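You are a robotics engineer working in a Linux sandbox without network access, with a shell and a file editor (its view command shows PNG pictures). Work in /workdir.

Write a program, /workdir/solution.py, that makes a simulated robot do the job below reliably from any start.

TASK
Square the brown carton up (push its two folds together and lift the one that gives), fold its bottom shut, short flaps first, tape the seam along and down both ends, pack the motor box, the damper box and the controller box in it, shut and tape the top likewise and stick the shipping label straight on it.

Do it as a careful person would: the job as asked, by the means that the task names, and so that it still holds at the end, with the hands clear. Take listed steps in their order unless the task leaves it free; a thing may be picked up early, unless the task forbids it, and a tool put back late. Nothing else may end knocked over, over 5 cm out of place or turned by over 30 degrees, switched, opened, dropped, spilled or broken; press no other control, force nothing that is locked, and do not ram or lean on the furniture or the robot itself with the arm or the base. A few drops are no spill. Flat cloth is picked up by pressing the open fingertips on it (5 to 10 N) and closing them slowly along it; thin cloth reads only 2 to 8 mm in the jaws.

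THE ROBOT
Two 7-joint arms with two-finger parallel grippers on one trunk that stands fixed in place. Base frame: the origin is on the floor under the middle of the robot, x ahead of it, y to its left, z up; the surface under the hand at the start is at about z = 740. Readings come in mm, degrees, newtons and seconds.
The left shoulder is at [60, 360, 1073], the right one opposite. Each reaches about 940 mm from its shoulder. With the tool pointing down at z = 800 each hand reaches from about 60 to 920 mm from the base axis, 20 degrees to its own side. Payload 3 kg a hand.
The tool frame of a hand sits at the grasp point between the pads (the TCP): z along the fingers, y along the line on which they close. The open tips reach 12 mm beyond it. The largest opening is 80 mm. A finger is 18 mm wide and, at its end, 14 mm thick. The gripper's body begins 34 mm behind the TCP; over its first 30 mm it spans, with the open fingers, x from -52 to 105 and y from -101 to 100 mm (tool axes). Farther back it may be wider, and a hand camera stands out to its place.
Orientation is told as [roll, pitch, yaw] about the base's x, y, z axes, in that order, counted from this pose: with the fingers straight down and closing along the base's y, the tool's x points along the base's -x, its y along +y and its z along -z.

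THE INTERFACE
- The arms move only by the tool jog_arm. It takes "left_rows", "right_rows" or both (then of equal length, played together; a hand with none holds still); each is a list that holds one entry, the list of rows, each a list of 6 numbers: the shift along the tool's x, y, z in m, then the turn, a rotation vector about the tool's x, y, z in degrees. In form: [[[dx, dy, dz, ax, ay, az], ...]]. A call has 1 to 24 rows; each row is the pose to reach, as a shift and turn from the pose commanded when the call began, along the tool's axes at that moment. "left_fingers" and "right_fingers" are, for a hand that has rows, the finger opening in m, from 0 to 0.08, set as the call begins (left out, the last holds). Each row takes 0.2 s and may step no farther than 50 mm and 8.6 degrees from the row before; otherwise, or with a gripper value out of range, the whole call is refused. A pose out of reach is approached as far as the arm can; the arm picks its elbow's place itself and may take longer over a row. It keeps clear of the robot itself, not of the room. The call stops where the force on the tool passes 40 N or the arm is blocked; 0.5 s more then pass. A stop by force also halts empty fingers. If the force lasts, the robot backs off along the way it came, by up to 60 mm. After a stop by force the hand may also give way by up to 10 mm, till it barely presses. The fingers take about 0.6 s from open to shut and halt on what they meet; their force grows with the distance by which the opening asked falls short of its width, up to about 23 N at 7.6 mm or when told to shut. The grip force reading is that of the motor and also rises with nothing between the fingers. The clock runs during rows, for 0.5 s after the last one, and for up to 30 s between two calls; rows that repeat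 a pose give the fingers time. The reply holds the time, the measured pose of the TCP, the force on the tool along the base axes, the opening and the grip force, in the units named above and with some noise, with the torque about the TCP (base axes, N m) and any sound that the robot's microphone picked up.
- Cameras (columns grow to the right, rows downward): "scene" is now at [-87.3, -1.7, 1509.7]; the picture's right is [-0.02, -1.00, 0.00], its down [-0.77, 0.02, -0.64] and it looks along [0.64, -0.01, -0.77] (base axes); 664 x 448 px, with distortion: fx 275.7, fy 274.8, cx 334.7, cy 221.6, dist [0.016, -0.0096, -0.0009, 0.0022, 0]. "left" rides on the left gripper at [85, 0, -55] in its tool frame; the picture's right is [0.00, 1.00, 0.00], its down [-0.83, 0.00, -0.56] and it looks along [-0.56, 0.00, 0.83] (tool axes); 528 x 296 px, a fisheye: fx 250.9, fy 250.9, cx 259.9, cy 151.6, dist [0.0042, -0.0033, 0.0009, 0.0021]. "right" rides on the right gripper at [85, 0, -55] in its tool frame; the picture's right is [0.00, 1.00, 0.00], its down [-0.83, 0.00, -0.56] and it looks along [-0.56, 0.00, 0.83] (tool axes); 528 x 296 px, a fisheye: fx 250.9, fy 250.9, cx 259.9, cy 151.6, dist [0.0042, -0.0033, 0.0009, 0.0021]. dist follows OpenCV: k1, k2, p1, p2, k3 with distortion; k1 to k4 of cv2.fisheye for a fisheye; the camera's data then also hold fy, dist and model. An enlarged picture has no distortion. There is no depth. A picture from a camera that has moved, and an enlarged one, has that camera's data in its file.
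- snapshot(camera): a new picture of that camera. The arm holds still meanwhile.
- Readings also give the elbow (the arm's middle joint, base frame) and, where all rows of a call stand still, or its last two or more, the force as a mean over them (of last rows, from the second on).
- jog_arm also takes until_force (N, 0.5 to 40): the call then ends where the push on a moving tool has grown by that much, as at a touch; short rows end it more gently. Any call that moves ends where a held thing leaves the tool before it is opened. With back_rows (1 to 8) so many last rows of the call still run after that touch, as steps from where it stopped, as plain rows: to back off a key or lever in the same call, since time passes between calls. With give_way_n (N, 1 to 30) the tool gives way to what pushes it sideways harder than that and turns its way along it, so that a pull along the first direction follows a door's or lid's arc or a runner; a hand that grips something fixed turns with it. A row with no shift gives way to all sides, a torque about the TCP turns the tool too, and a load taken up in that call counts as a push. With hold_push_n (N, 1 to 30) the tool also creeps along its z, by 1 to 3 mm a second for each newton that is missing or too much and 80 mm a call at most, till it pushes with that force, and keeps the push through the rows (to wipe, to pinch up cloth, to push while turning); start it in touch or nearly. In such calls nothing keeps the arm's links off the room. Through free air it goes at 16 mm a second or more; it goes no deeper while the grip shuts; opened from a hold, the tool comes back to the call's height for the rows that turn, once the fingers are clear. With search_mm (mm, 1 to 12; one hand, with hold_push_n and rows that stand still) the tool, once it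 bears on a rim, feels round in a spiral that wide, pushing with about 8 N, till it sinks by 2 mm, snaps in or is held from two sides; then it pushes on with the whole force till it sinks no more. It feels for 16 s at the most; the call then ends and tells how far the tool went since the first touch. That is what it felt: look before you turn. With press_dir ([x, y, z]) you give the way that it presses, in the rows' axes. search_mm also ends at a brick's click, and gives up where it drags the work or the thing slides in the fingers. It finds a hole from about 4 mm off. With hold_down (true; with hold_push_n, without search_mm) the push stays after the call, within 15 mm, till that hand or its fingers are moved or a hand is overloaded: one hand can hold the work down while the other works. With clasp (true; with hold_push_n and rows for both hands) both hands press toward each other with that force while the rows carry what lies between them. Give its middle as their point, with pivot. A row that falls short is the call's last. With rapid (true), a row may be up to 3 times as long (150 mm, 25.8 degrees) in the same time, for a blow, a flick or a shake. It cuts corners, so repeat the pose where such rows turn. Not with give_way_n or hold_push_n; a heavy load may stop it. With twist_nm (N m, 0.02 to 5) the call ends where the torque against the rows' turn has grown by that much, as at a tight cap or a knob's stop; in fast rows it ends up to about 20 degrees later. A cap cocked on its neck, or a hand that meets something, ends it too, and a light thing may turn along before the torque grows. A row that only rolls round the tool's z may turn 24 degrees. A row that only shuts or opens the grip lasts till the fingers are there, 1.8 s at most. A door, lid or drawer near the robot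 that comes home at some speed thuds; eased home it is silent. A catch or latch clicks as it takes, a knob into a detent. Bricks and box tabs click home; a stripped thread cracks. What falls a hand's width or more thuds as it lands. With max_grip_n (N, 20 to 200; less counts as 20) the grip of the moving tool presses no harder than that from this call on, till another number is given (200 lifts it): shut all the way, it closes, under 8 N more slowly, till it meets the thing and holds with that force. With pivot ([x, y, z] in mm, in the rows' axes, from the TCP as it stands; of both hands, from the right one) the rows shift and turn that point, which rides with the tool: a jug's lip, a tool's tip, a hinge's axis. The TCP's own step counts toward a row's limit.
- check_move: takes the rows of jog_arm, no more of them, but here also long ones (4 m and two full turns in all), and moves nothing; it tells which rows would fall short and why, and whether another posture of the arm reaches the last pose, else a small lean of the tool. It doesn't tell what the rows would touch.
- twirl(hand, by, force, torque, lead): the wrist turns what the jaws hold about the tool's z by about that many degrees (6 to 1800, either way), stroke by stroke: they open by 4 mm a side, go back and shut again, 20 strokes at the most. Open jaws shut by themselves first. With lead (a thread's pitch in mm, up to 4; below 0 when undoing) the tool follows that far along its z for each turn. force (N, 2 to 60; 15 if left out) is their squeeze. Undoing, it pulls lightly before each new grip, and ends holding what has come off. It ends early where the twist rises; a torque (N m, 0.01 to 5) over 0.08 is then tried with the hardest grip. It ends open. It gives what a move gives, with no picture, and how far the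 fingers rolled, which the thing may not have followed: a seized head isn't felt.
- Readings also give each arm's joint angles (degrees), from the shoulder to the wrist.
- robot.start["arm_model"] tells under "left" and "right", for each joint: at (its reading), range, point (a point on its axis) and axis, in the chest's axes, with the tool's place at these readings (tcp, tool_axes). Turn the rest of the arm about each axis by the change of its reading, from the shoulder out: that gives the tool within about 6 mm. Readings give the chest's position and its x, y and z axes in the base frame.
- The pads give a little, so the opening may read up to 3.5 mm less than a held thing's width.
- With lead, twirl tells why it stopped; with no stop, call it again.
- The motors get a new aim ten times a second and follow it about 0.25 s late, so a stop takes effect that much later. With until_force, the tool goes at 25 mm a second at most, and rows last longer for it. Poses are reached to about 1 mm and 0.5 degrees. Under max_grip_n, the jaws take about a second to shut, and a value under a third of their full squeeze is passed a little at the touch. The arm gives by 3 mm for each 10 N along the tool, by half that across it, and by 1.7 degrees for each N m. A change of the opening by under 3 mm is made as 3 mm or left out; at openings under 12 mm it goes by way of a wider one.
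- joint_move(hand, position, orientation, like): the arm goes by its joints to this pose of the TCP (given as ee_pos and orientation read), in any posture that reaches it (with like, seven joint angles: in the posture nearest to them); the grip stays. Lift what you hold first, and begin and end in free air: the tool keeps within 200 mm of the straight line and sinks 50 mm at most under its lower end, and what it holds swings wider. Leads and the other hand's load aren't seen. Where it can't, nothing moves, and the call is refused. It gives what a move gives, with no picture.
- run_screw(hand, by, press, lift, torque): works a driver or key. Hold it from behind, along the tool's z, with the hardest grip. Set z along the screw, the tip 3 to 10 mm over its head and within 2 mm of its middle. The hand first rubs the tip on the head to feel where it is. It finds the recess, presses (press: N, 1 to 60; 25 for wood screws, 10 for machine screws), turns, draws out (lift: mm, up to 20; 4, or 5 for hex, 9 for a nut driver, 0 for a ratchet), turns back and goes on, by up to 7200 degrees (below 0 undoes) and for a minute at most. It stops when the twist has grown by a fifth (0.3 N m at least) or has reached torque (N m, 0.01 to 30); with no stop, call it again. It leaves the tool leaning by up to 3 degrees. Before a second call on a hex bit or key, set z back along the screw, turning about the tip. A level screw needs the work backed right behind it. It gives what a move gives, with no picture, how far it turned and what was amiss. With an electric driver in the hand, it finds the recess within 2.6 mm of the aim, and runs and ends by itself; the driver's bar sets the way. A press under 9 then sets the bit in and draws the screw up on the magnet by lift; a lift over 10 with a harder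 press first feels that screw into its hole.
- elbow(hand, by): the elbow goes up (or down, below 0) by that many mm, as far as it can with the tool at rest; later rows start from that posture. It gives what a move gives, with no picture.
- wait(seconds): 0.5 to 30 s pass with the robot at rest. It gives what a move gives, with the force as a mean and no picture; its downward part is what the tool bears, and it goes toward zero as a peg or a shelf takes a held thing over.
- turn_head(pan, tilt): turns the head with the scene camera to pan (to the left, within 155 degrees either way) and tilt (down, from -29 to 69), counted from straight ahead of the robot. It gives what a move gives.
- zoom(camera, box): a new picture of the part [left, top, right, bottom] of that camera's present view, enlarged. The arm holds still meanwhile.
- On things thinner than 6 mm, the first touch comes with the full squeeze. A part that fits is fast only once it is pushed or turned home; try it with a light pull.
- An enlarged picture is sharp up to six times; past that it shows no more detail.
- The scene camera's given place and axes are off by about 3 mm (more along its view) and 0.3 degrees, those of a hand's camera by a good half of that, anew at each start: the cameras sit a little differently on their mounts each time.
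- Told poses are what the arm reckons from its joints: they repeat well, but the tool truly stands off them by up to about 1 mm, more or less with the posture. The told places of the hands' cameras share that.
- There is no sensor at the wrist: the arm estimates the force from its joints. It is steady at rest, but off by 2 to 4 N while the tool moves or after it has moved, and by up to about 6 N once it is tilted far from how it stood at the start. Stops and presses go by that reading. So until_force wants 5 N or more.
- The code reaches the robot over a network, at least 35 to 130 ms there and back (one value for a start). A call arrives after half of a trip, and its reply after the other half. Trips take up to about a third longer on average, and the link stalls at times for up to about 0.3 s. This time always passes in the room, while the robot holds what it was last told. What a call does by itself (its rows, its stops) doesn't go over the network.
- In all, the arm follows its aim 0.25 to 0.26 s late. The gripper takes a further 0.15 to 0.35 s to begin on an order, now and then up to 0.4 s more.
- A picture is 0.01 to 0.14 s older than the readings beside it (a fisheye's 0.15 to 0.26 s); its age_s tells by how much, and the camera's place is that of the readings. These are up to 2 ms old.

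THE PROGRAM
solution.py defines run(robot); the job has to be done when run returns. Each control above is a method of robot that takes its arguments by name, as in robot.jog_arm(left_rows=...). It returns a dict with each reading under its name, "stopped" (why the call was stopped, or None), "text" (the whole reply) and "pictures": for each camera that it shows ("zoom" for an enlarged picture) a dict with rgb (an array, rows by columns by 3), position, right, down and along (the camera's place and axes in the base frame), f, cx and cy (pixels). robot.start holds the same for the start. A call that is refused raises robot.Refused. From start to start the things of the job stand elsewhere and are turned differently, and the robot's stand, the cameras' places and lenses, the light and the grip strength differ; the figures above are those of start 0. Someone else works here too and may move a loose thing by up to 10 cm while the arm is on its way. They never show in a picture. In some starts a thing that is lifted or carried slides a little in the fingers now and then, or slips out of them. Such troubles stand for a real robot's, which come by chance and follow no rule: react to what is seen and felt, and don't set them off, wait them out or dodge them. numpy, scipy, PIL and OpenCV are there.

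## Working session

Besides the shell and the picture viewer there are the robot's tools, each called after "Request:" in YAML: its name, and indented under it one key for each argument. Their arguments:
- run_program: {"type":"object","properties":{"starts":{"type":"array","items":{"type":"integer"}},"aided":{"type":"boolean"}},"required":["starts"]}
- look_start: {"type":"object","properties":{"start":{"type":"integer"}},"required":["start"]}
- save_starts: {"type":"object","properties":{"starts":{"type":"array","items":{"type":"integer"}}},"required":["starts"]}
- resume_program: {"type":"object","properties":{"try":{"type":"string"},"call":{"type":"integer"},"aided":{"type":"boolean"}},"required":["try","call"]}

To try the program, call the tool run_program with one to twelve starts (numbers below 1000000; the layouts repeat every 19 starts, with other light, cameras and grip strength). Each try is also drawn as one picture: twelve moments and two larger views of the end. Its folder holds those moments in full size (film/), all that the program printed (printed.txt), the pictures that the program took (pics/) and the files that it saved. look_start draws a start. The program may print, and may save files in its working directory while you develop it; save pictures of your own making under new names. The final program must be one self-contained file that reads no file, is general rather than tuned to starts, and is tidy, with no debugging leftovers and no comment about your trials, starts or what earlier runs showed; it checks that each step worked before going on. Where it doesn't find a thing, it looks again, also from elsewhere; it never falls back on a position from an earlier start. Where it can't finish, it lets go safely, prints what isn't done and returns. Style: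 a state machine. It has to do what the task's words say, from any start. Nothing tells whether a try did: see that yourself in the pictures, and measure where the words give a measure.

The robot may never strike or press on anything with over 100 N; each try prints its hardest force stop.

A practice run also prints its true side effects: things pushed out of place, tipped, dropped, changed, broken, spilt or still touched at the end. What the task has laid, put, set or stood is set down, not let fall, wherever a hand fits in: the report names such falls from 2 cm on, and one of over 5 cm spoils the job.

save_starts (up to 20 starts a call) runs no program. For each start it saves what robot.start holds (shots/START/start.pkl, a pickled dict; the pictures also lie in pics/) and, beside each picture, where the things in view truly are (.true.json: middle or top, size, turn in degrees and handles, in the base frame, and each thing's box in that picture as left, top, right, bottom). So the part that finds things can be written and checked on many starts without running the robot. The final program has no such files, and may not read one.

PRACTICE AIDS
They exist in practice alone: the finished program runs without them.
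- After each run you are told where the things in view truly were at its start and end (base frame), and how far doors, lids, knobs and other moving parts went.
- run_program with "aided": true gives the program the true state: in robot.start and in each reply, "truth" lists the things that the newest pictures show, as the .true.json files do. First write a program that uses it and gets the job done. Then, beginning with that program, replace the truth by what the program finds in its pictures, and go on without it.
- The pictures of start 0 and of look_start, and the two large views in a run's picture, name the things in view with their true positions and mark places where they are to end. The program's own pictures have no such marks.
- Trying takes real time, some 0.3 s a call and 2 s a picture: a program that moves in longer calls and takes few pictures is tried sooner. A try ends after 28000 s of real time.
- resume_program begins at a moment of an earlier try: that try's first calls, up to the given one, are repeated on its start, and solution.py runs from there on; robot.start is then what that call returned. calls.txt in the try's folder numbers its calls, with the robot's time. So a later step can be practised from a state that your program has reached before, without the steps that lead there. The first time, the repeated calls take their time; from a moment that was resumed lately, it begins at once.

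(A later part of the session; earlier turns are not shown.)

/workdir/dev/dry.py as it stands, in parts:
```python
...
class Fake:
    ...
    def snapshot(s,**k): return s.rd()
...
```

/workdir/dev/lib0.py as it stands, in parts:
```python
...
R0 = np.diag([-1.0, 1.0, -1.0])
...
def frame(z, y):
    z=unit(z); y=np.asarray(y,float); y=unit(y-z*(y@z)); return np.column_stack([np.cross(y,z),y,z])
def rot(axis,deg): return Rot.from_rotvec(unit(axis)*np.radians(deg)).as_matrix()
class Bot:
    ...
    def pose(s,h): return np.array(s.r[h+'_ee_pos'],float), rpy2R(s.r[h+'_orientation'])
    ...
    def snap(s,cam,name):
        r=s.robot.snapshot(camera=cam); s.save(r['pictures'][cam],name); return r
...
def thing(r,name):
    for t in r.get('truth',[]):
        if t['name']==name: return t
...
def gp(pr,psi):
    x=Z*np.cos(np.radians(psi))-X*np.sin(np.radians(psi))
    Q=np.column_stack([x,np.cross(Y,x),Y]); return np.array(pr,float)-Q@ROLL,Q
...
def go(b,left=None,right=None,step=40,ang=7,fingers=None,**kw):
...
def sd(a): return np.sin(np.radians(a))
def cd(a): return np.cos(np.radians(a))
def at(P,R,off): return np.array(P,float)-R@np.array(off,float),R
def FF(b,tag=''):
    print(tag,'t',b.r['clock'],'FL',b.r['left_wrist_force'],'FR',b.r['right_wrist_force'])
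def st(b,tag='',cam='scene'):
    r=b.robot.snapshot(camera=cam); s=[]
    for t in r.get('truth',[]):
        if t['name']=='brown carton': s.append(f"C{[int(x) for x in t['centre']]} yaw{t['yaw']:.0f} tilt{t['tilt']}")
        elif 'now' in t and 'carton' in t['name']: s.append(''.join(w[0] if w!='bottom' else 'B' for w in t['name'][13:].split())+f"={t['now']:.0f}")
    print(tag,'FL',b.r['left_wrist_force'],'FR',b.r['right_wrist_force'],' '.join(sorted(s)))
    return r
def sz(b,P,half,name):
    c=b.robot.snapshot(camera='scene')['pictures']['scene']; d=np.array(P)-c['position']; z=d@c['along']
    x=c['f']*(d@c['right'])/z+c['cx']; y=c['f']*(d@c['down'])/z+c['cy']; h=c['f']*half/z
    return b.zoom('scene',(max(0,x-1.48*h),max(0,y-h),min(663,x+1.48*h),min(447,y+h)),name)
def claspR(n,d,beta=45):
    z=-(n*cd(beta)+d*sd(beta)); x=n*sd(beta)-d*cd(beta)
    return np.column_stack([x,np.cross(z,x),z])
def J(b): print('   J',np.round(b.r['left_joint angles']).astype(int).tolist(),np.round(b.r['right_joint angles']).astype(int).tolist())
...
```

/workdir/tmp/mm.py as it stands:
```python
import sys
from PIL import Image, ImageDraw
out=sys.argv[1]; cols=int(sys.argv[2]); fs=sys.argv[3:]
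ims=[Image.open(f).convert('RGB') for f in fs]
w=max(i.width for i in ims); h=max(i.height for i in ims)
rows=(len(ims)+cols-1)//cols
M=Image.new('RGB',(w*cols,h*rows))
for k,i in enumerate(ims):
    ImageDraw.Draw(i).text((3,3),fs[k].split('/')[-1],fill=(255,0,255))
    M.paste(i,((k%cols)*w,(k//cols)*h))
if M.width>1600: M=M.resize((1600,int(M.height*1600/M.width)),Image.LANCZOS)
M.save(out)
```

Request:
resume_program:
  try: "031_start5"
  call: 45
  aided: true

```text
start 5: the program ran to its end; ended at 186 s after 41 calls; force stops 0; side effects: none; picture: runs/032_start5/film.png
truly, at the start (base frame, mm): brown carton middle [605.0, -264.0, 742.0], turned -85.0 degrees; motor box middle [489.0, -48.0, 765.0], turned 121.0 degrees; brown carton inside top [561.0, -268.0, 818.0], turned -85.0 degrees; damper box middle [478.0, 47.0, 757.0], turned 40.0 degrees; controller box middle [583.0, 98.0, 755.0], turned 84.0 degrees; shipping label middle [697.0, -33.0, 815.0], turned -106.0 degrees; brown carton back bottom flap middle [529.0, -421.0, 751.0], turned to 0.0 degrees (shut 90.0, open 0.0); brown carton back wall middle [618.0, -414.0, 751.0], turned to 178.0 degrees (shut 90.0, open 0.0); brown carton front bottom flap middle [517.0, -272.0, 742.0], turned to 0.0 degrees (shut 90.0, open 0.0); landing cloth middle [545.0, 239.0, 760.0], its own corners [[571.0, 339.0, 741.0], [606.0, 260.0, 756.0], [576.0, 188.0, 782.0], [428.0, 276.0, 741.0]], 23% lying open; brown carton left bottom flap middle [518.0, -236.0, 748.0], turned to 0.0 degrees (shut 90.0, open 0.0); brown carton back top flap middle [706.0, -406.0, 751.0], turned to 0.0 degrees (shut 90.0, open 0.0); brown carton left wall middle [603.0, -229.0, 748.0], turned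 to 2.0 degrees (shut 90.0, open 0.0); brown carton front top flap middle [694.0, -257.0, 742.0], turned to 0.0 degrees (shut 90.0, open 0.0); label feeder middle [723.0, -40.0, 777.0], turned -106.0 degrees; brown carton left top flap middle [687.0, -222.0, 748.0], turned to 0.0 degrees (shut 90.0, open 0.0)
truly, at the end (base frame, mm): brown carton middle [488.0, -313.0, 866.0], turned -35.0 degrees; motor box middle [489.0, -48.0, 765.0], turned 121.0 degrees; brown carton inside top [532.0, -250.0, 911.0], turned -35.0 degrees; damper box middle [478.0, 47.0, 757.0], turned 40.0 degrees; controller box middle [583.0, 98.0, 755.0], turned 84.0 degrees; shipping label middle [694.0, -22.0, 815.0], turned -112.0 degrees; brown carton left bottom flap middle [464.0, -203.0, 941.0], turned to 42.3 degrees (shut 90.0, open 0.0); brown carton right bottom flap middle [606.0, -301.0, 942.0], turned to 42.2 degrees (shut 90.0, open 0.0); brown carton left wall middle [444.0, -187.0, 866.0], turned to 87.1 degrees (shut 90.0, open 0.0); brown carton right wall middle [626.0, -317.0, 866.0], turned to 87.1 degrees (shut 90.0, open 0.0); brown carton back bottom flap middle [583.0, -191.0, 955.0], turned to -1.5 degrees (shut 90.0, open 0.0); brown carton front bottom flap middle [487.0, -314.0, 955.0], turned to -1.4 degrees (shut 90.0, open 0.0); brown carton right top flap middle [626.0, -317.0, 782.0], turned to -0.0 degrees (shut 90.0, open 0.0); brown carton left top flap middle [445.0, -188.0, 782.0], turned to 1.5 degrees (shut 90.0, open 0.0); brown carton back wall middle [582.0, -192.0, 866.0], turned to 92.9 degrees (shut 90.0, open 0.0); brown carton front top flap middle [488.0, -312.0, 778.0], turned to 1.2 degrees (shut 90.0, open 0.0)
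truly, parts that move: brown carton back bottom flap turns from 90 (shut) to 0 (open) degrees: 0 at the start, -4.6 to 0.4 on the way, -1.5 at the end; brown carton back wall turns from 90 (shut) to 0 (open) degrees: 178 at the start, 92.7 to 178 on the way, 92.9 at the end; brown carton front bottom flap turns from 90 (shut) to 0 (open) degrees: 0 at the start, -4.7 to 1.2 on the way, -1.4 at the end; brown carton left bottom flap turns from 90 (shut) to 0 (open) degrees: 0 at the start, 0 to 83.8 on the way, 42.3 at the end; brown carton back top flap turns from 90 (shut) to 0 (open) degrees: 0 at the start, -0.9 to 0 on the way, -0.6 at the end; brown carton left wall turns from 90 (shut) to 0 (open) degrees: 2 at the start, 2 to 87.3 on the way, 87.1 at the end; brown carton front top flap turns from 90 (shut) to 0 (open) degrees: 0 at the start, 0 to 2 on the way, 1.2 at the end; brown carton left top flap turns from 90 (shut) to 0 (open) degrees: 0 at the start, 0 to 1.6 on the way, 1.5 at the end
 C[487, -311, 867] yaw-35 tilt90 bBf=-1 bw=95 fBf=-1 ftf=1 lBf=43 ltf=2 lw=85 rBf=42 rtf=-0 rw=85
rel FL [0.2, -1.2, -0.5] FR [-1.8, 1.7, 0.6] C[488, -312, 866] yaw-35 tilt90 bBf=-1 bw=95 fBf=-1 ftf=2 lBf=19 ltf=2 lw=85 rBf=18 rtf=-0 rw=85
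40 FL [-4.1, 2.3, -0.3] FR [4.6, -1.3, 1.2] C[487, -311, 867] yaw-35 tilt90 bBf=-1 bw=95 fBf=-1 ftf=2 lBf=44 ltf=2 lw=85 rBf=43 rtf=-0 rw=85
rel FL [0.4, -2.0, 1.4] FR [-0.8, -0.2, 0.1] C[487, -311, 866] yaw-34 tilt90 bBf=-1 bw=95 fBf=-1 ftf=1 lBf=20 ltf=2 lw=85 rBf=20 rtf=-0 rw=85
40 FL [-3.9, 2.4, 0.4] FR [3.9, -2.8, 0.8] C[488, -311, 867] yaw-34 tilt90 bBf=-1 bw=95 fBf=-1 ftf=1 lBf=43 ltf=2 lw=85 rBf=42 rtf=-0 rw=85
held FL [-3.5, 1.8, 0.6] FR [2.9, -2.6, 1.5] C[488, -311, 867] yaw-34 tilt90 bBf=-1 bw=95 fBf=-1 ftf=1 lBf=43 ltf=2 lw=85 rBf=43 rtf=-0 rw=85
rel FL [0.3, -1.1, 0.1] FR [-0.5, 0.3, 0.4] C[488, -311, 866] yaw-34 tilt90 bBf=-1 bw=95 fBf=-1 ftf=1 lBf=23 ltf=2 lw=85 rBf=23 rtf=-0 rw=85
later FL [0.2, -1.2, 0.0] FR [-0.5, 0.1, 0.3] C[488, -311, 866] yaw-34 tilt90 bBf=-1 bw=95 fBf=-1 ftf=1 lBf=23 ltf=2 lw=85 rBf=23 rtf=-0 rw=85
50 FL [-4.6, 2.8, 0.6] FR [3.4, -4.2, 1.9] C[487, -312, 866] yaw-34 tilt90 bBf=-2 bw=95 fBf=-2 ftf=1 lBf=52 ltf=2 lw=85 rBf=51 rtf=-0 rw=85
rel FL [0.9, -1.4, -0.4] FR [-1.2, 0.7, 0.4] C[488, -312, 866] yaw-34 tilt90 bBf=-1 bw=95 fBf=-2 ftf=1 lBf=25 ltf=2 lw=85 rBf=25 rtf=-0 rw=85
60 FL [-5.5, 3.6, 3.6] FR [2.7, -4.8, 4.2] C[487, -312, 866] yaw-34 tilt90 bBf=-4 bw=95 fBf=-4 ftf=1 lBf=60 ltf=2 lw=85 rBf=59 rtf=-0 rw=85
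rel FL [-0.2, -2.6, -0.2] FR [0.7, 1.2, -0.4] C[488, -313, 866] yaw-34 tilt90 bBf=-2 bw=94 fBf=-2 ftf=1 lBf=29 ltf=2 lw=86 rBf=28 rtf=-0 rw=86
70 FL [-6.1, 5.0, 6.1] FR [5.0, -5.2, 6.1] C[488, -313, 866] yaw-34 tilt90 bBf=-5 bw=94 fBf=-5 ftf=1 lBf=68 ltf=2 lw=86 rBf=68 rtf=-0 rw=86
rel FL [0.9, -1.5, 0.8] FR [0.2, 0.4, 1.5] C[488, -313, 866] yaw-34 tilt90 bBf=-2 bw=94 fBf=-2 ftf=1 lBf=33 ltf=2 lw=86 rBf=33 rtf=-0 rw=86
80 FL [-5.2, 5.5, 9.6] FR [4.5, -5.1, 8.7] C[488, -314, 866] yaw-35 tilt90 bBf=-4 bw=94 fBf=-5 ftf=2 lBf=76 ltf=2 lw=86 rBf=75 rtf=-0 rw=86
rel FL [0.5, -1.3, 0.8] FR [0.7, -0.3, 2.5] C[488, -314, 866] yaw-34 tilt90 bBf=-2 bw=93 fBf=-2 ftf=1 lBf=37 ltf=2 lw=87 rBf=37 rtf=-0 rw=87
90 FL [-3.9, 7.0, 13.8] FR [2.4, -5.8, 15.3] C[488, -314, 866] yaw-35 tilt90 bBf=-3 bw=93 fBf=-3 ftf=2 lBf=84 ltf=2 lw=87 rBf=84 rtf=-0 rw=87
rel FL [-0.2, -1.1, 0.7] FR [-0.3, 1.8, -0.1] C[488, -313, 866] yaw-35 tilt90 bBf=-2 bw=93 fBf=-1 ftf=1 lBf=42 ltf=2 lw=87 rBf=42 rtf=-0 rw=87
```

```bash
cd /workdir; tail -3 runs/032_start5/calls.txt; cat > dev/t.py <<'E'
def run(robot):
    b=Bot(robot)
    M=np.array([535,-252,913.]); e=np.array([cd(-36),sd(-36),0])
    def F(s,a,r,t=15,gap=0):
        n=s*e; R=frame(-Z*cd(t)-n*sd(t),-n); k=7.75+gap
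        return at(M+n*(110-r*sd(a)+k*cd(a))+Z*(r*cd(a)+k*sd(a)),R,[0,47,6])
    def both(W,**k): go(b,left=[F(-1,*w) for w in W],right=[F(1,*w) for w in W],**k)
    both([(40,60),(60,60),(80,60),(90,57,20),(100,52,25)],step=6); st(b,100)
    both([(105,40,20),(115,32)],step=5); st(b,115)
    both([(135,30,10),(150,30,8)],step=5); st(b,150)
    both([(165,30,5)],step=4); st(b,165); sz(b,M,200,'a')
    both([(135,30,10),(120,30),(90,30),(45,45),(0,80,15,20)],step=10); st(b,'rel')
    both([(0,160,15,30)]); st(b,'end'); sz(b,M,200,'b')
E
cat dev/lib0.py dev/t.py > solution.py
```

```text
84 183.5 s snapshot
85 186.1 s jog_arm
86 186.1 s snapshot
```

Request:
resume_program:
  try: "032_start5"
  call: 85
  aided: true

```text
start 5: the program ran to its end; ended at 200 s after 16 calls; force stops 0; side effects: none; picture: runs/033_start5/film.png
truly, at the start (base frame, mm): brown carton middle [605.0, -264.0, 742.0], turned -85.0 degrees; motor box middle [489.0, -48.0, 765.0], turned 121.0 degrees; brown carton inside top [561.0, -268.0, 818.0], turned -85.0 degrees; damper box middle [478.0, 47.0, 757.0], turned 40.0 degrees; controller box middle [583.0, 98.0, 755.0], turned 84.0 degrees; shipping label middle [697.0, -33.0, 815.0], turned -106.0 degrees; brown carton back bottom flap middle [529.0, -421.0, 751.0], turned to 0.0 degrees (shut 90.0, open 0.0); brown carton back wall middle [618.0, -414.0, 751.0], turned to 178.0 degrees (shut 90.0, open 0.0); brown carton front bottom flap middle [517.0, -272.0, 742.0], turned to 0.0 degrees (shut 90.0, open 0.0); landing cloth middle [545.0, 239.0, 760.0], its own corners [[571.0, 339.0, 741.0], [606.0, 260.0, 756.0], [576.0, 188.0, 782.0], [428.0, 276.0, 741.0]], 23% lying open; brown carton left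 bottom flap middle [518.0, -236.0, 748.0], turned to 0.0 degrees (shut 90.0, open 0.0); brown carton back top flap middle [706.0, -406.0, 751.0], turned to 0.0 degrees (shut 90.0, open 0.0); brown carton left wall middle [603.0, -229.0, 748.0], turned to 2.0 degrees (shut 90.0, open 0.0); brown carton front top flap middle [694.0, -257.0, 742.0], turned to 0.0 degrees (shut 90.0, open 0.0); label feeder middle [723.0, -40.0, 777.0], turned -106.0 degrees; brown carton left top flap middle [687.0, -222.0, 748.0], turned to 0.0 degrees (shut 90.0, open 0.0)
truly, at the end (base frame, mm): brown carton middle [488.0, -313.0, 866.0], turned -35.0 degrees; motor box middle [489.0, -48.0, 765.0], turned 121.0 degrees; brown carton inside top [532.0, -251.0, 911.0], turned -35.0 degrees; damper box middle [478.0, 47.0, 757.0], turned 40.0 degrees; controller box middle [583.0, 98.0, 755.0], turned 84.0 degrees; shipping label middle [694.0, -22.0, 815.0], turned -112.0 degrees; brown carton right bottom flap middle [595.0, -293.0, 916.0], turned to 85.5 degrees (shut 90.0, open 0.0); brown carton left bottom flap middle [473.0, -211.0, 916.0], turned to 86.0 degrees (shut 90.0, open 0.0); brown carton left wall middle [443.0, -188.0, 866.0], turned to 88.0 degrees (shut 90.0, open 0.0); brown carton right wall middle [626.0, -316.0, 866.0], turned to 88.0 degrees (shut 90.0, open 0.0); brown carton back bottom flap middle [581.0, -190.0, 955.0], turned to -1.5 degrees (shut 90.0, open 0.0); brown carton front bottom flap middle [488.0, -314.0, 955.0], turned to -1.3 degrees (shut 90.0, open 0.0); brown carton back wall middle [580.0, -190.0, 866.0], turned to 92.0 degrees (shut 90.0, open 0.0); brown carton left top flap middle [444.0, -188.0, 782.0], turned to 1.5 degrees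 (shut 90.0, open 0.0); brown carton right top flap middle [626.0, -316.0, 782.0], turned to -0.0 degrees (shut 90.0, open 0.0); carton leaflet middle [936.0, -311.0, 873.0], turned -89.0 degrees
truly, parts that move: brown carton back bottom flap turns from 90 (shut) to 0 (open) degrees: 0 at the start, -4.6 to 0.4 on the way, -1.5 at the end; brown carton back wall turns from 90 (shut) to 0 (open) degrees: 178 at the start, 92 to 178 on the way, 92 at the end; brown carton front bottom flap turns from 90 (shut) to 0 (open) degrees: 0 at the start, -4.7 to 1.2 on the way, -1.3 at the end; brown carton left bottom flap turns from 90 (shut) to 0 (open) degrees: 0 at the start, 0 to 163 on the way, 86 at the end; brown carton back top flap turns from 90 (shut) to 0 (open) degrees: 0 at the start, -0.6 to 1.5 on the way, 0.8 at the end; brown carton left wall turns from 90 (shut) to 0 (open) degrees: 2 at the start, 2 to 88 on the way, 88 at the end; brown carton front top flap turns from 90 (shut) to 0 (open) degrees: 0 at the start, 0 to 2 on the way, 1.4 at the end; brown carton left top flap turns from 90 (shut) to 0 (open) degrees: 0 at the start, 0 to 1.6 on the way, 1.5 at the end
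100 FL [1.1, -0.8, 4.4] FR [-3.9, 1.8, 4.9] C[488, -313, 866] yaw-35 tilt90 bBf=-2 btf=1 bw=93 fBf=-1 lBf=102 ltf=2 lw=87 rBf=102 rtf=-0 rw=87
115 FL [4.5, -5.2, 4.5] FR [-4.0, 3.2, 3.6] C[488, -313, 866] yaw-35 tilt90 bBf=-2 btf=1 bw=93 fBf=-1 lBf=116 ltf=2 lw=87 rBf=116 rtf=-0 rw=87
150 FL [3.0, -4.6, 5.2] FR [-1.1, 3.8, 5.6] C[488, -313, 866] yaw-35 tilt90 bBf=-2 bw=93 fBf=-1 ftf=2 lBf=147 ltf=2 lw=87 rBf=150 rtf=-0 rw=87
165 FL [4.3, -2.9, 4.7] FR [-3.1, 2.3, 4.2] C[488, -313, 866] yaw-35 tilt90 bBf=-2 btf=1 bw=93 fBf=-1 lBf=163 ltf=2 lw=87 rBf=162 rtf=-0 rw=87
rel FL [0.8, -1.0, -0.2] FR [-0.2, 2.3, 0.9] C[488, -313, 866] yaw-35 tilt90 bBf=-2 bw=92 fBf=-1 ftf=1 lBf=86 ltf=2 lw=88 rBf=86 rtf=-0 rw=88
end FL [-0.3, -0.7, 0.2] FR [-0.8, 0.2, 0.8] C[488, -313, 866] yaw-35 tilt90 bBf=-2 bw=92 fBf=-1 lBf=86 ltf=2 lw=88 rBf=86 rtf=-0 rw=88
```

```bash
cd /workdir; tail -4 runs/033_start5/calls.txt; cat > dev/t.py <<'E'
def run(robot):
    b=Bot(robot)
    M=np.array([535,-252,917.]); e=np.array([cd(-35),sd(-35),0]); n=np.cross(Z,e)
    def F(s,x,z): return at(M+s*n*(75+x)+z*Z,claspR(s*n,Z,50),[-7.8,0,10.8])
    def both(W,**k): go(b,left=[F(1,*w) for w in W],right=[F(-1,*w) for w in W],**k)
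    A=lambda a,r:(-r*sd(a)+2*cd(a),r*cd(a)+2*sd(a))
    go(b,left=[([480,0,1120],rot(Z,-90)@R0)],right=[([560,-480,1120],rot(Z,60)@R0)])
    both([(60,170),(20,62)],fingers={'left':60,'right':60}); J(b)
    both([A(a,58) for a in (0,10,20,35)],step=5); st(b,35)
    both([A(a,r) for a,r in ((50,52),(70,42),(88,36))],step=5); st(b,88)
    both([A(60,45),A(30,55),(20,62),(60,170)],step=20); st(b,'rel')
    G=np.array([603,-654,769.]); gx=np.array([cd(11),sd(11),0]); gy=np.cross(Z,gx)
    RG=frame(-Z,gy); q=G-42*gx-18*gy
    go(b,right=[(q+300*Z,RG),(q+40*Z,RG)],fingers={'right':50})
    go(b,right=[(q,RG)],step=15); go(b,right=[(q,RG)],fingers={'right':0}); go(b,right=[(q+200*Z,RG)],step=20)
    RL=frame(-Z*cd(35)+e*sd(35),n)
    L=lambda z: at(M-88*e+z*Z,RL,[7.5,0,11.5])
    go(b,left=[L(150),L(70)],fingers={'left':44}); J(b)
    go(b,left=[L(0)],step=6); st(b,'hold'); sz(b,M,200,'a')
E
python dev/dry.py 5; cat dev/lib0.py dev/t.py > solution.py
```

```text
98 200.3 s jog_arm
99 200.3 s snapshot
100 200.4 s snapshot
101 200.5 s zoom
DRY line [8, 5] right margin 15 row 11/11 [-9, -20, 5, 159, 67, 39, -113] sw -2 zmin 956
DRY line [9, 5] right margin 16 row 1/14 [-9, -19, 5, 158, 67, 38, -113] sw -2 zmin 942
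DRY line [9, 5] gap ((81, 'BT', 'BT'), 13)
DRY line [10, 5] gap ((61, 'BT', 'BT'), 5)
DRY line [11, 5] right margin 15 row 7/13 [-9, -20, 5, 159, 67, 39, -113] sw -2 zmin 907
DRY line [11, 5] gap ((73, 'BT', 'BT'), 0)
```

Request:
resume_program:
  try: "033_start5"
  call: 98
  aided: true

```text
start 5: the program ran to its end; ended at 231 s after 17 calls; force stops 0; side effects: ship carton back bottom is still touched; ship carton front bottom is still touched; ship gun is still touched; picture: runs/034_start5/film.png
truly, at the start (base frame, mm): brown carton middle [605.0, -264.0, 742.0], turned -85.0 degrees; motor box middle [489.0, -48.0, 765.0], turned 121.0 degrees; brown carton inside top [561.0, -268.0, 818.0], turned -85.0 degrees; damper box middle [478.0, 47.0, 757.0], turned 40.0 degrees; controller box middle [583.0, 98.0, 755.0], turned 84.0 degrees; shipping label middle [697.0, -33.0, 815.0], turned -106.0 degrees; brown carton back bottom flap middle [529.0, -421.0, 751.0], turned to 0.0 degrees (shut 90.0, open 0.0); brown carton back wall middle [618.0, -414.0, 751.0], turned to 178.0 degrees (shut 90.0, open 0.0); brown carton front bottom flap middle [517.0, -272.0, 742.0], turned to 0.0 degrees (shut 90.0, open 0.0); landing cloth middle [545.0, 239.0, 760.0], its own corners [[571.0, 339.0, 741.0], [606.0, 260.0, 756.0], [576.0, 188.0, 782.0], [428.0, 276.0, 741.0]], 23% lying open; brown carton left bottom flap middle [518.0, -236.0, 748.0], turned to 0.0 degrees (shut 90.0, open 0.0); brown carton back top flap middle [706.0, -406.0, 751.0], turned to 0.0 degrees (shut 90.0, open 0.0); brown carton left wall middle [603.0, -229.0, 748.0], turned to 2.0 degrees (shut 90.0, open 0.0); brown carton front top flap middle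 [694.0, -257.0, 742.0], turned to 0.0 degrees (shut 90.0, open 0.0); label feeder middle [723.0, -40.0, 777.0], turned -106.0 degrees; brown carton left top flap middle [687.0, -222.0, 748.0], turned to 0.0 degrees (shut 90.0, open 0.0)
truly, at the end (base frame, mm): brown carton middle [490.0, -314.0, 866.0], turned -35.0 degrees; motor box middle [489.0, -48.0, 765.0], turned 121.0 degrees; damper box middle [478.0, 47.0, 757.0], turned 40.0 degrees; controller box middle [583.0, 98.0, 755.0], turned 84.0 degrees; shipping label middle [694.0, -22.0, 815.0], turned -112.0 degrees; brown carton left bottom flap middle [474.0, -210.0, 913.0], turned to 89.6 degrees (shut 90.0, open 0.0); red tape gun middle [601.0, -654.0, 969.0], turned 11.0 degrees; brown carton left wall middle [443.0, -188.0, 866.0], turned to 88.9 degrees (shut 90.0, open 0.0); brown carton front bottom flap middle [511.0, -283.0, 919.0], turned to 87.6 degrees (shut 90.0, open 0.0); brown carton back bottom flap middle [558.0, -221.0, 918.0], turned to 87.9 degrees (shut 90.0, open 0.0); brown carton back wall middle [580.0, -189.0, 866.0], turned to 91.1 degrees (shut 90.0, open 0.0); brown carton left top flap middle [444.0, -188.0, 781.0], turned to 1.5 degrees (shut 90.0, open 0.0); brown carton right bottom flap middle [595.0, -293.0, 913.0], turned to 89.6 degrees (shut 90.0, open 0.0); brown carton front top flap middle [490.0, -313.0, 778.0], turned to 1.5 degrees (shut 90.0, open 0.0); brown carton back top flap middle [579.0, -190.0, 778.0], turned to 1.2 degrees (shut 90.0, open 0.0); brown carton right wall middle [626.0, -316.0, 866.0], turned to 88.9 degrees (shut 90.0, open 0.0)
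truly, parts that move: brown carton back bottom flap turns from 90 (shut) to 0 (open) degrees: 0 at the start, -1.5 to 90.3 on the way, 87.9 at the end; brown carton back wall turns from 90 (shut) to 0 (open) degrees: 178 at the start, 91.1 to 178 on the way, 91.1 at the end; brown carton front bottom flap turns from 90 (shut) to 0 (open) degrees: 0 at the start, -1.4 to 90.3 on the way, 87.6 at the end; brown carton left bottom flap turns from 90 (shut) to 0 (open) degrees: 0 at the start, 0 to 163 on the way, 89.6 at the end; brown carton back top flap turns from 90 (shut) to 0 (open) degrees: 0 at the start, 0 to 1.2 on the way, 1.2 at the end; brown carton left wall turns from 90 (shut) to 0 (open) degrees: 2 at the start, 2 to 88.9 on the way, 88.9 at the end; brown carton front top flap turns from 90 (shut) to 0 (open) degrees: 0 at the start, 0 to 2.3 on the way, 1.5 at the end; brown carton left top flap turns from 90 (shut) to 0 (open) degrees: 0 at the start, 0 to 1.5 on the way, 1.5 at the end
   J [4, 52, 47, 76, 5, 61, -90] [26, -23, -30, 160, 54, 28, -105]
35 FL [3.4, 6.0, 4.6] FR [-3.1, -8.1, 1.3] C[490, -314, 866] yaw-35 tilt90 bBf=35 btf=1 bw=91 fBf=36 ftf=1 lBf=87 lw=89 rBf=87 rtf=-0 rw=89
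88 FL [-6.1, -5.1, 19.5] FR [3.9, 5.7, 26.0] C[489, -315, 866] yaw-35 tilt90 bBf=90 btf=-0 bw=91 fBf=90 ftf=2 lBf=90 ltf=2 lw=89 rBf=90 rw=89
rel FL [-0.4, 0.3, -0.7] FR [1.2, -1.5, -1.6] C[489, -315, 866] yaw-35 tilt90 bBf=45 btf=0 bw=91 fBf=46 ftf=2 lBf=88 lw=89 rBf=88 rw=89
   J [49, 19, 4, 114, -42, 17, 55] [-10, 16, -23, 114, 8, 51, -49]
hold FL [-0.7, -0.2, 11.5] FR [1.0, -0.6, -3.2] C[490, -314, 866] yaw-35 tilt90 bBf=88 btf=1 bw=91 fBf=88 ftf=2 lBf=90 ltf=2 lw=89 rBf=90 rw=89
```

```bash
cd /workdir; tail -4 runs/034_start5/calls.txt; ls runs/034_start5; python tmp/mm.py tmp/m.png 2 runs/034_start5/a.png runs/034_start5/film/11*.png
```

```text
112 231.2 s jog_arm
113 231.2 s snapshot
114 231.3 s snapshot
115 231.5 s zoom
a.json
a.png
calls.txt
film
film.png
pics
printed.txt
solution.py
```

View /workdir/tmp/m.png

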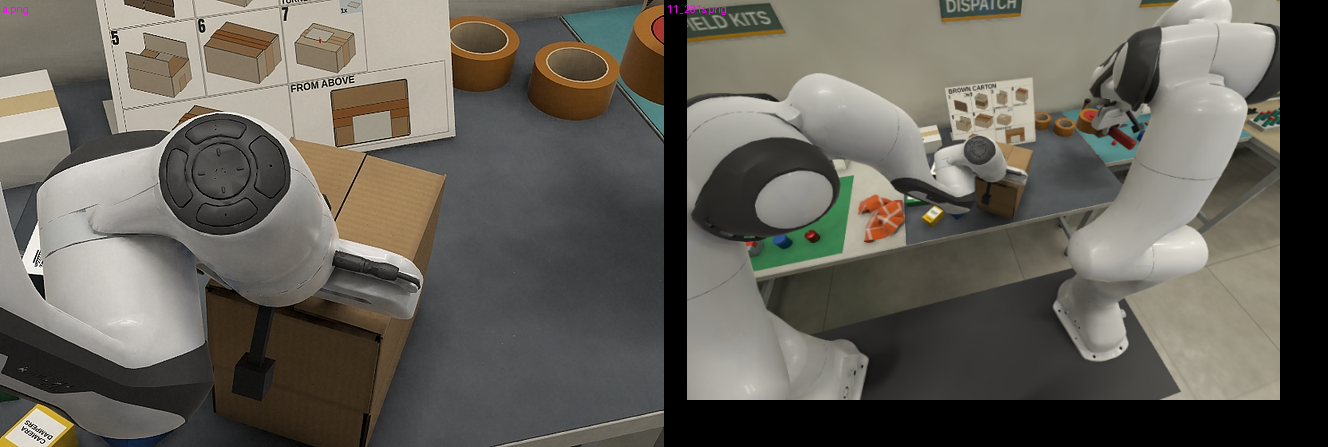

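```bash
cd /workdir; cat > dev/t.py <<'E'
def run(robot):
    b=Bot(robot)
    M=np.array([535,-252,917.]); e=np.array([cd(-35),sd(-35),0]); n=np.cross(Z,e); W=rot(Z,-35)
    def G(x,z,psi=0):
        p,Q=gp([x,0,z],psi); return M+W@p,W@Q
    p,R=b.cmd['left']; go(b,left=[(p-2*Z,R)])
    p,R=b.cmd['right']
    go(b,right=[(p+100*Z,R),G(190,40),G(160,-45)]); J(b); st(b,'near')
    go(b,right=[G(130,-45)],step=10)
    for x in (126,123,120):
        go(b,right=[G(x,-45)],step=3); FF(b,x)
    sz(b,M+110*e,120,'a')
    go(b,right=[G(120,0)]+[G(110+10*cd(a),2+10*sd(a)) for a in (20,40,60,80)]+[G(100,12)],step=5); st(b,'edge'); sz(b,M+110*e,120,'b')
    go(b,right=[G(40,11)],step=5); st(b,'mid'); sz(b,M+80*e,120,'c'); b.snap('left','d')
E
python dev/dry.py 5; cat dev/lib0.py dev/t.py > solution.py
```

```text
/workdir/dev/dry.py:33: UserWarning: Gimbal lock detected. Setting third angle to zero since it is not possible to uniquely determine all angles.
  return s.rd()
```

Request:
resume_program:
  try: "034_start5"
  call: 112
  aided: true

```text
start 5: the program ran to its end; ended at 234 s after 3 calls; force stops 0; side effects: ship carton back bottom is still touched; ship carton front bottom is still touched; picture: runs/035_start5/film.png
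truly, at the start (base frame, mm): brown carton middle [605.0, -264.0, 742.0], turned -85.0 degrees; motor box middle [489.0, -48.0, 765.0], turned 121.0 degrees; brown carton inside top [561.0, -268.0, 818.0], turned -85.0 degrees; damper box middle [478.0, 47.0, 757.0], turned 40.0 degrees; controller box middle [583.0, 98.0, 755.0], turned 84.0 degrees; shipping label middle [697.0, -33.0, 815.0], turned -106.0 degrees; brown carton back bottom flap middle [529.0, -421.0, 751.0], turned to 0.0 degrees (shut 90.0, open 0.0); brown carton back wall middle [618.0, -414.0, 751.0], turned to 178.0 degrees (shut 90.0, open 0.0); brown carton front bottom flap middle [517.0, -272.0, 742.0], turned to 0.0 degrees (shut 90.0, open 0.0); landing cloth middle [545.0, 239.0, 760.0], its own corners [[571.0, 339.0, 741.0], [606.0, 260.0, 756.0], [576.0, 188.0, 782.0], [428.0, 276.0, 741.0]], 23% lying open; brown carton left bottom flap middle [518.0, -236.0, 748.0], turned to 0.0 degrees (shut 90.0, open 0.0); brown carton back top flap middle [706.0, -406.0, 751.0], turned to 0.0 degrees (shut 90.0, open 0.0); brown carton left wall middle [603.0, -229.0, 748.0], turned to 2.0 degrees (shut 90.0, open 0.0); brown carton front top flap middle [694.0, -257.0, 742.0], turned to 0.0 degrees (shut 90.0, open 0.0); label feeder middle [723.0, -40.0, 777.0], turned -106.0 degrees; brown carton left top flap middle [687.0, -222.0, 748.0], turned to 0.0 degrees (shut 90.0, open 0.0)
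truly, at the end (base frame, mm): brown carton middle [490.0, -314.0, 866.0], turned -35.0 degrees; motor box middle [489.0, -48.0, 765.0], turned 121.0 degrees; brown carton inside top [533.0, -251.0, 911.0], turned -35.0 degrees; damper box middle [478.0, 47.0, 757.0], turned 40.0 degrees; controller box middle [583.0, 98.0, 755.0], turned 84.0 degrees; shipping label middle [694.0, -22.0, 815.0], turned -112.0 degrees; brown carton left bottom flap middle [474.0, -210.0, 914.0], turned to 89.5 degrees (shut 90.0, open 0.0); brown carton left wall middle [443.0, -188.0, 866.0], turned to 88.8 degrees (shut 90.0, open 0.0); brown carton front bottom flap middle [511.0, -283.0, 920.0], turned to 86.0 degrees (shut 90.0, open 0.0); brown carton back bottom flap middle [558.0, -221.0, 920.0], turned to 86.3 degrees (shut 90.0, open 0.0); brown carton back wall middle [580.0, -190.0, 866.0], turned to 91.2 degrees (shut 90.0, open 0.0); brown carton left top flap middle [444.0, -189.0, 782.0], turned to 1.5 degrees (shut 90.0, open 0.0); brown carton right bottom flap middle [595.0, -293.0, 914.0], turned to 89.5 degrees (shut 90.0, open 0.0); brown carton front top flap middle [490.0, -313.0, 778.0], turned to 1.6 degrees (shut 90.0, open 0.0); brown carton back top flap middle [579.0, -190.0, 778.0], turned to 1.1 degrees (shut 90.0, open 0.0); brown carton right wall middle [626.0, -316.0, 866.0], turned to 88.8 degrees (shut 90.0, open 0.0)
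truly, parts that move: brown carton back bottom flap turns from 90 (shut) to 0 (open) degrees: 0 at the start, -1.5 to 90.3 on the way, 86.3 at the end; brown carton back wall turns from 90 (shut) to 0 (open) degrees: 178 at the start, 91.1 to 178 on the way, 91.2 at the end; brown carton front bottom flap turns from 90 (shut) to 0 (open) degrees: 0 at the start, -1.3 to 90.3 on the way, 86 at the end; brown carton left bottom flap turns from 90 (shut) to 0 (open) degrees: 0 at the start, 0 to 90 on the way, 89.5 at the end; brown carton back top flap turns from 90 (shut) to 0 (open) degrees: 0 at the start, 0 to 1.2 on the way, 1.1 at the end; brown carton left wall turns from 90 (shut) to 0 (open) degrees: 2 at the start, 2 to 88.9 on the way, 88.8 at the end; brown carton front top flap turns from 90 (shut) to 0 (open) degrees: 0 at the start, 0 to 2.3 on the way, 1.6 at the end; brown carton left top flap turns from 90 (shut) to 0 (open) degrees: 0 at the start, 0 to 1.5 on the way, 1.5 at the end
STOP stopped in row 7 (right hand): the held thing left the tool; the commanded pose is now the measured one
 t 234.2 | l [463.0, -202.2, 937.4] [-0.3, -35.4, -34.8] F[-0.6, 0.2, 7.9] w44.1 | r [588.7, -633.5, 1081.5] [14.5, 7.6, -3.6] F[0.8, -1.0, 1.1] w0.0 stopped in row 7 (right hand): the held thing left the tool; the commanded pose is now the measured one
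   J [54, 26, -3, 114, -52, 10, 66] [-11, 17, -23, 94, 16, 85, -32]
 FL [-0.6, 0.2, 7.9] FR [0.8, -1.0, 1.1] C[490, -314, 866] yaw-35 tilt90 bBf=86 btf=1 bw=91 fBf=86 ftf=2 lBf=90 ltf=2 lw=89 rBf=90 rw=89
```

```bash
cd /workdir; ls runs/035_start5/film runs/035_start5/pics; python tmp/mm.py tmp/m.png 2 runs/035_start5/film/09*.png runs/035_start5/film/10*.png runs/035_start5/film/11*.png runs/035_start5/pics/*scene.png; grep -n "right_fingers\|gp(\|go(b,right" runs/0{19,20,21,22,23,24}_start5/solution.py | grep -v "def " | cut -c1-220 | head -30
```

```text
runs/035_start5/film:
00_199s.png
01_199s.png
02_211s.png
03_211s.png
04_211s.png
05_225s.png
06_225s.png
07_234s.png
08_234s.png
09_234s.png
10_234s.png
11_234s.png

runs/035_start5/pics:
148_scene.json
148_scene.png
runs/019_start5/solution.py:133:    go(b,right=[G(-30,60),G(-30,10)],step=30); st(b,'near')
runs/019_start5/solution.py:134:    go(b,right=[G(-30,-3)],step=3); st(b,'touch')
runs/019_start5/solution.py:136:    go(b,right=[G(35,-3)],step=5); st(b,'rolled')
runs/019_start5/solution.py:137:    go(b,right=[G(50,40)],step=5); st(b,'off')
runs/019_start5/solution.py:139:    p,R=b.cmd['right']; go(b,right=[(p+60*u+20*Z,R)],step=10); st(b,'off')
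runs/020_start5/solution.py:128:    go(b,right=[(p+100*Z,R),(q+150*Z,RG),(q+20*Z,RG)]); go(b,right=[(q+1*Z,RG)],step=6); go(b,right=[(q+Z,RG)]*2,fingers={'right':60})
runs/020_start5/solution.py:129:    go(b,right=[(q+150*Z,RG)])
runs/020_start5/solution.py:131:    go(b,right=[([650,-520,880],R)]); b.show()
runs/021_start5/solution.py:126:    go(b,right=[([600,-540,950],R0),b.look('right',np.array([660,-620,900.]),[634,-390,817],Z-Y)]); b.show()
runs/022_start5/solution.py:137:    go(b,right=[G(-30,60)],step=30)
runs/022_start5/solution.py:139:        go(b,right=[G(w0,40,psi),G(w0,10,psi)],step=30)
runs/022_start5/solution.py:140:        go(b,right=[G(w0,-11,psi)],step=3); b.r=robot.wait(seconds=2); FF(b,'touch')
runs/022_start5/solution.py:141:        go(b,right=[G(w1,-11,psi)],step=4); st(b,'rolled')
runs/022_start5/solution.py:142:        go(b,right=[G(w1+15,45,psi)],step=5); FF(b,'off')
runs/023_start5/solution.py:135:    go(b,right=[(P(16,300,-100),R0),(P(16,280,-150),RV),(P(16,200,-170),frame(v-Z,-v)),(g-50*v,RH)],fingers={'right':40}); b.show(); print(b.r['right_joint angles'],b.r['right_elbow'])
runs/023_start5/solution.py:136:    go(b,right=[(g,RH)],step=15); go(b,right=[(g,RH)],fingers={'right':0}); b.show(); st(b,'pinch')
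runs/023_start5/solution.py:138:    go(b,right=[at(P(8,170,0),RH,mid)],step=20); st(b,'up')
runs/023_start5/solution.py:139:    go(b,right=[at(P(8,175,-20*a/90),rot(u,-a)@RH,mid) for a in range(15,91,15)],step=30); st(b,'hang'); print(b.r['right_joint angles'],b.r['right_elbow'])
runs/023_start5/solution.py:140:    go(b,right=[at([540,-220,740+170],rot(Z,-a)@RV,mid) for a in range(15,92,19)],step=30); r=st(b,'yawed'); b.show()
```

View /workdir/runs/035_start5/film.png

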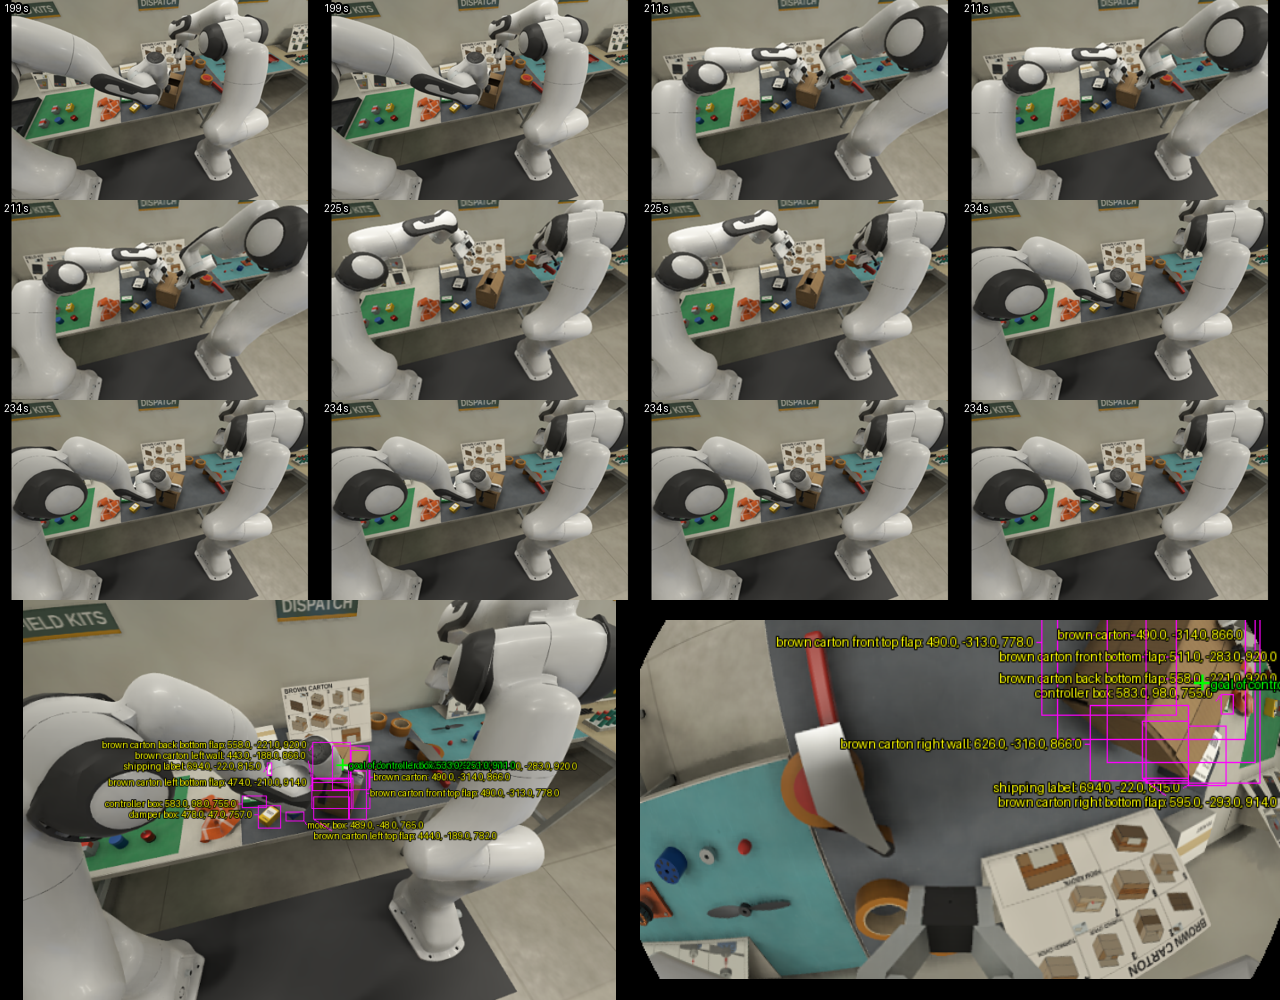

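```bash
cd /workdir; cat > dev/t.py <<'E'
def gun(b,tag):
    r=b.robot.snapshot(camera='right'); g=thing(r,'red tape gun'); p,R=b.pose('right')
    print(tag,b.r['clock'],b.r['right_grip_width'],b.r['right_grasp_force'],b.r['right_moment'],g and (np.round(R.T@(np.array(g['centre'])-p),1),g.get('tilt'),g['yaw']))
def run(robot):
    b=Bot(robot)
    M=np.array([535,-252,917.]); e=np.array([cd(-35),sd(-35),0]); n=np.cross(Z,e); W=rot(Z,-35)
    def G(x,z,psi=0):
        p,Q=gp([x,0,z],psi); return M+W@p,W@Q
    p,R=b.cmd['left']; go(b,left=[(p-2*Z,R)]); gun(b,0)
    p,R=b.cmd['right']
    go(b,right=[(p+100*Z,R)]); gun(b,1)
    A=b.cmd['right']; B=G(190,40); rv=Rot.from_matrix(A[1].T@B[1]).as_rotvec()
    for k in range(1,9):
        go(b,right=[(A[0]+(B[0]-A[0])*k/8,A[1]@Rot.from_rotvec(rv*k/8).as_matrix())]); gun(b,k)
    go(b,right=[G(160,-45)]); J(b); st(b,'near')
    go(b,right=[G(130,-45)],step=10)
    for x in (126,123,120):
        go(b,right=[G(x,-45)],step=3); FF(b,x)
    sz(b,M+110*e,120,'a')
    go(b,right=[G(120,0)]+[G(110+10*cd(a),2+10*sd(a)) for a in (20,40,60,80)]+[G(100,12)],step=5); st(b,'edge'); sz(b,M+110*e,120,'b')
    go(b,right=[G(40,11)],step=5); st(b,'mid'); sz(b,M+80*e,120,'c'); b.snap('left','d')
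E
cat dev/lib0.py dev/t.py > solution.py
```

```text
(no output)
```

Request:
resume_program:
  try: "034_start5"
  call: 112
  aided: true

```text
start 5: the program ran to its end; ended at 257 s after 37 calls; force stops 0; side effects: ship carton back bottom is still touched; ship carton front bottom is still touched; ship gun is still touched; picture: runs/036_start5/film.png
truly, at the start (base frame, mm): brown carton middle [605.0, -264.0, 742.0], turned -85.0 degrees; motor box middle [489.0, -48.0, 765.0], turned 121.0 degrees; brown carton inside top [561.0, -268.0, 818.0], turned -85.0 degrees; damper box middle [478.0, 47.0, 757.0], turned 40.0 degrees; controller box middle [583.0, 98.0, 755.0], turned 84.0 degrees; shipping label middle [697.0, -33.0, 815.0], turned -106.0 degrees; brown carton back bottom flap middle [529.0, -421.0, 751.0], turned to 0.0 degrees (shut 90.0, open 0.0); brown carton back wall middle [618.0, -414.0, 751.0], turned to 178.0 degrees (shut 90.0, open 0.0); brown carton front bottom flap middle [517.0, -272.0, 742.0], turned to 0.0 degrees (shut 90.0, open 0.0); landing cloth middle [545.0, 239.0, 760.0], its own corners [[571.0, 339.0, 741.0], [606.0, 260.0, 756.0], [576.0, 188.0, 782.0], [428.0, 276.0, 741.0]], 23% lying open; brown carton left bottom flap middle [518.0, -236.0, 748.0], turned to 0.0 degrees (shut 90.0, open 0.0); brown carton back top flap middle [706.0, -406.0, 751.0], turned to 0.0 degrees (shut 90.0, open 0.0); brown carton left wall middle [603.0, -229.0, 748.0], turned to 2.0 degrees (shut 90.0, open 0.0); brown carton front top flap middle [694.0, -257.0, 742.0], turned to 0.0 degrees (shut 90.0, open 0.0); label feeder middle [723.0, -40.0, 777.0], turned -106.0 degrees; brown carton left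 top flap middle [687.0, -222.0, 748.0], turned to 0.0 degrees (shut 90.0, open 0.0)
truly, at the end (base frame, mm): brown carton middle [490.0, -314.0, 866.0], turned -35.0 degrees; motor box middle [489.0, -48.0, 765.0], turned 121.0 degrees; brown carton inside top [533.0, -251.0, 911.0], turned -35.0 degrees; damper box middle [478.0, 47.0, 757.0], turned 40.0 degrees; controller box middle [583.0, 98.0, 755.0], turned 84.0 degrees; shipping label middle [694.0, -22.0, 815.0], turned -112.0 degrees; brown carton left bottom flap middle [474.0, -210.0, 913.0], turned to 90.0 degrees (shut 90.0, open 0.0); red tape gun middle [607.0, -304.0, 1072.0], turned 38.0 degrees; brown carton left wall middle [443.0, -188.0, 866.0], turned to 88.8 degrees (shut 90.0, open 0.0); brown carton front bottom flap middle [511.0, -283.0, 917.0], turned to 90.3 degrees (shut 90.0, open 0.0); brown carton back bottom flap middle [558.0, -221.0, 917.0], turned to 90.3 degrees (shut 90.0, open 0.0); brown carton back wall middle [580.0, -189.0, 866.0], turned to 91.2 degrees (shut 90.0, open 0.0); brown carton left top flap middle [444.0, -188.0, 781.0], turned to 1.4 degrees (shut 90.0, open 0.0); brown carton right bottom flap middle [595.0, -293.0, 913.0], turned to 90.0 degrees (shut 90.0, open 0.0); brown carton front top flap middle [490.0, -313.0, 778.0], turned to 1.4 degrees (shut 90.0, open 0.0); brown carton back top flap middle [579.0, -190.0, 778.0], turned to 1.2 degrees (shut 90.0, open 0.0)
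truly, parts that move: brown carton back bottom flap turns from 90 (shut) to 0 (open) degrees: 0 at the start, 0 to 90.3 on the way, 90.3 at the end; brown carton back wall turns from 90 (shut) to 0 (open) degrees: 178 at the start, 91.1 to 178 on the way, 91.2 at the end; brown carton front bottom flap turns from 90 (shut) to 0 (open) degrees: 0 at the start, 0 to 90.3 on the way, 90.3 at the end; brown carton left bottom flap turns from 90 (shut) to 0 (open) degrees: 0 at the start, 0 to 90 on the way, 90 at the end; brown carton back top flap turns from 90 (shut) to 0 (open) degrees: 0 at the start, 0 to 1.2 on the way, 1.2 at the end; brown carton left wall turns from 90 (shut) to 0 (open) degrees: 2 at the start, 2 to 88.9 on the way, 88.8 at the end; brown carton front top flap turns from 90 (shut) to 0 (open) degrees: 0 at the start, 0 to 1.6 on the way, 1.4 at the end; brown carton left top flap turns from 90 (shut) to 0 (open) degrees: 0 at the start, 0 to 1.5 on the way, 1.4 at the end
0 231.9 21.8 38.6 [-0.22, 0.39, 0.07] (array([-39.6,  17.2,  -0.6]), 0, 11.0)
1 233.2 21.8 39.7 [-0.23, 0.3, -0.03] (array([-40.9,  16.8,  -1.7]), 0, 11.0)
1 234.4 21.8 39.1 [-0.04, 0.15, -0.06] (array([-40.7,  17.5,  -1. ]), 14, -1.0)
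2 235.8 21.8 39.0 [-0.01, 0.45, 0.09] (array([-40. ,  17.5,  -0.8]), 27, -12.0)
3 237.0 21.8 39.0 [0.04, 0.22, -0.06] (array([-40.1,  17.3,  -0.3]), 40, -21.0)
4 238.2 21.8 39.0 [0.3, 0.22, -0.07] (array([-40.3,  17.3,  -0.8]), 53, -29.0)
5 239.5 21.8 39.0 [0.38, 0.21, 0.07] (array([-40.1,  16.5,  -1.3]), 65, -37.0)
6 240.7 21.8 39.4 [0.28, -0.06, -0.17] (array([-39.6,  17. ,  -1.2]), 75, -44.0)
7 242.1 21.8 39.1 [0.36, -0.11, 0.01] (array([-40.1,  17.8,  -0.9]), 84, -50.0)
8 243.3 21.8 38.9 [0.05, -0.01, 0.08] (array([-40.2,  16.9,  -0.8]), 90, 25.0)
   J [54, 26, -3, 113, -52, 10, 66] [-9, 16, -8, 122, 105, 80, 41]
near FL [-0.8, 0.5, 11.9] FR [0.6, -3.3, -6.6] C[490, -314, 866] yaw-35 tilt90 bBf=90 btf=1 bw=91 fBf=90 ftf=2 lBf=90 ltf=1 lw=89 rBf=90
126 t 247.0 FL [-0.6, 0.1, 12.0] FR [1.0, -4.6, -6.8]
123 t 247.9 FL [-0.5, 0.2, 11.9] FR [3.1, -4.5, -7.1]
NOTE ['heard: rip']
120 t 248.7 FL [-1.7, 1.2, 12.3] FR [4.1, -5.9, -7.3]
NOTE ['heard: rip']
edge FL [-0.3, 0.3, 11.2] FR [0.6, -5.4, -4.9] C[490, -314, 866] yaw-35 tilt90 bBf=90 btf=1 bw=91 fBf=90 ftf=2 lBf=90 ltf=1 lw=89 rBf=90
NOTE ['heard: rip, rip']
mid FL [0.0, 0.1, 11.2] FR [1.0, -5.4, -1.7] C[490, -314, 866] yaw-35 tilt90 bBf=90 btf=1 bw=91 fBf=90 ftf=1 lBf=90 ltf=1 lw=89 rBf=90
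```

```bash
cd /workdir; tail -8 runs/036_start5/calls.txt; python tmp/mm.py tmp/m.png 2 runs/036_start5/{a,b,c,d}.png
```

```text
142 253.0 s snapshot
143 253.0 s snapshot
144 253.1 s zoom
145 256.4 s jog_arm
146 256.5 s snapshot
147 256.5 s snapshot
148 256.6 s zoom
149 256.8 s snapshot
```

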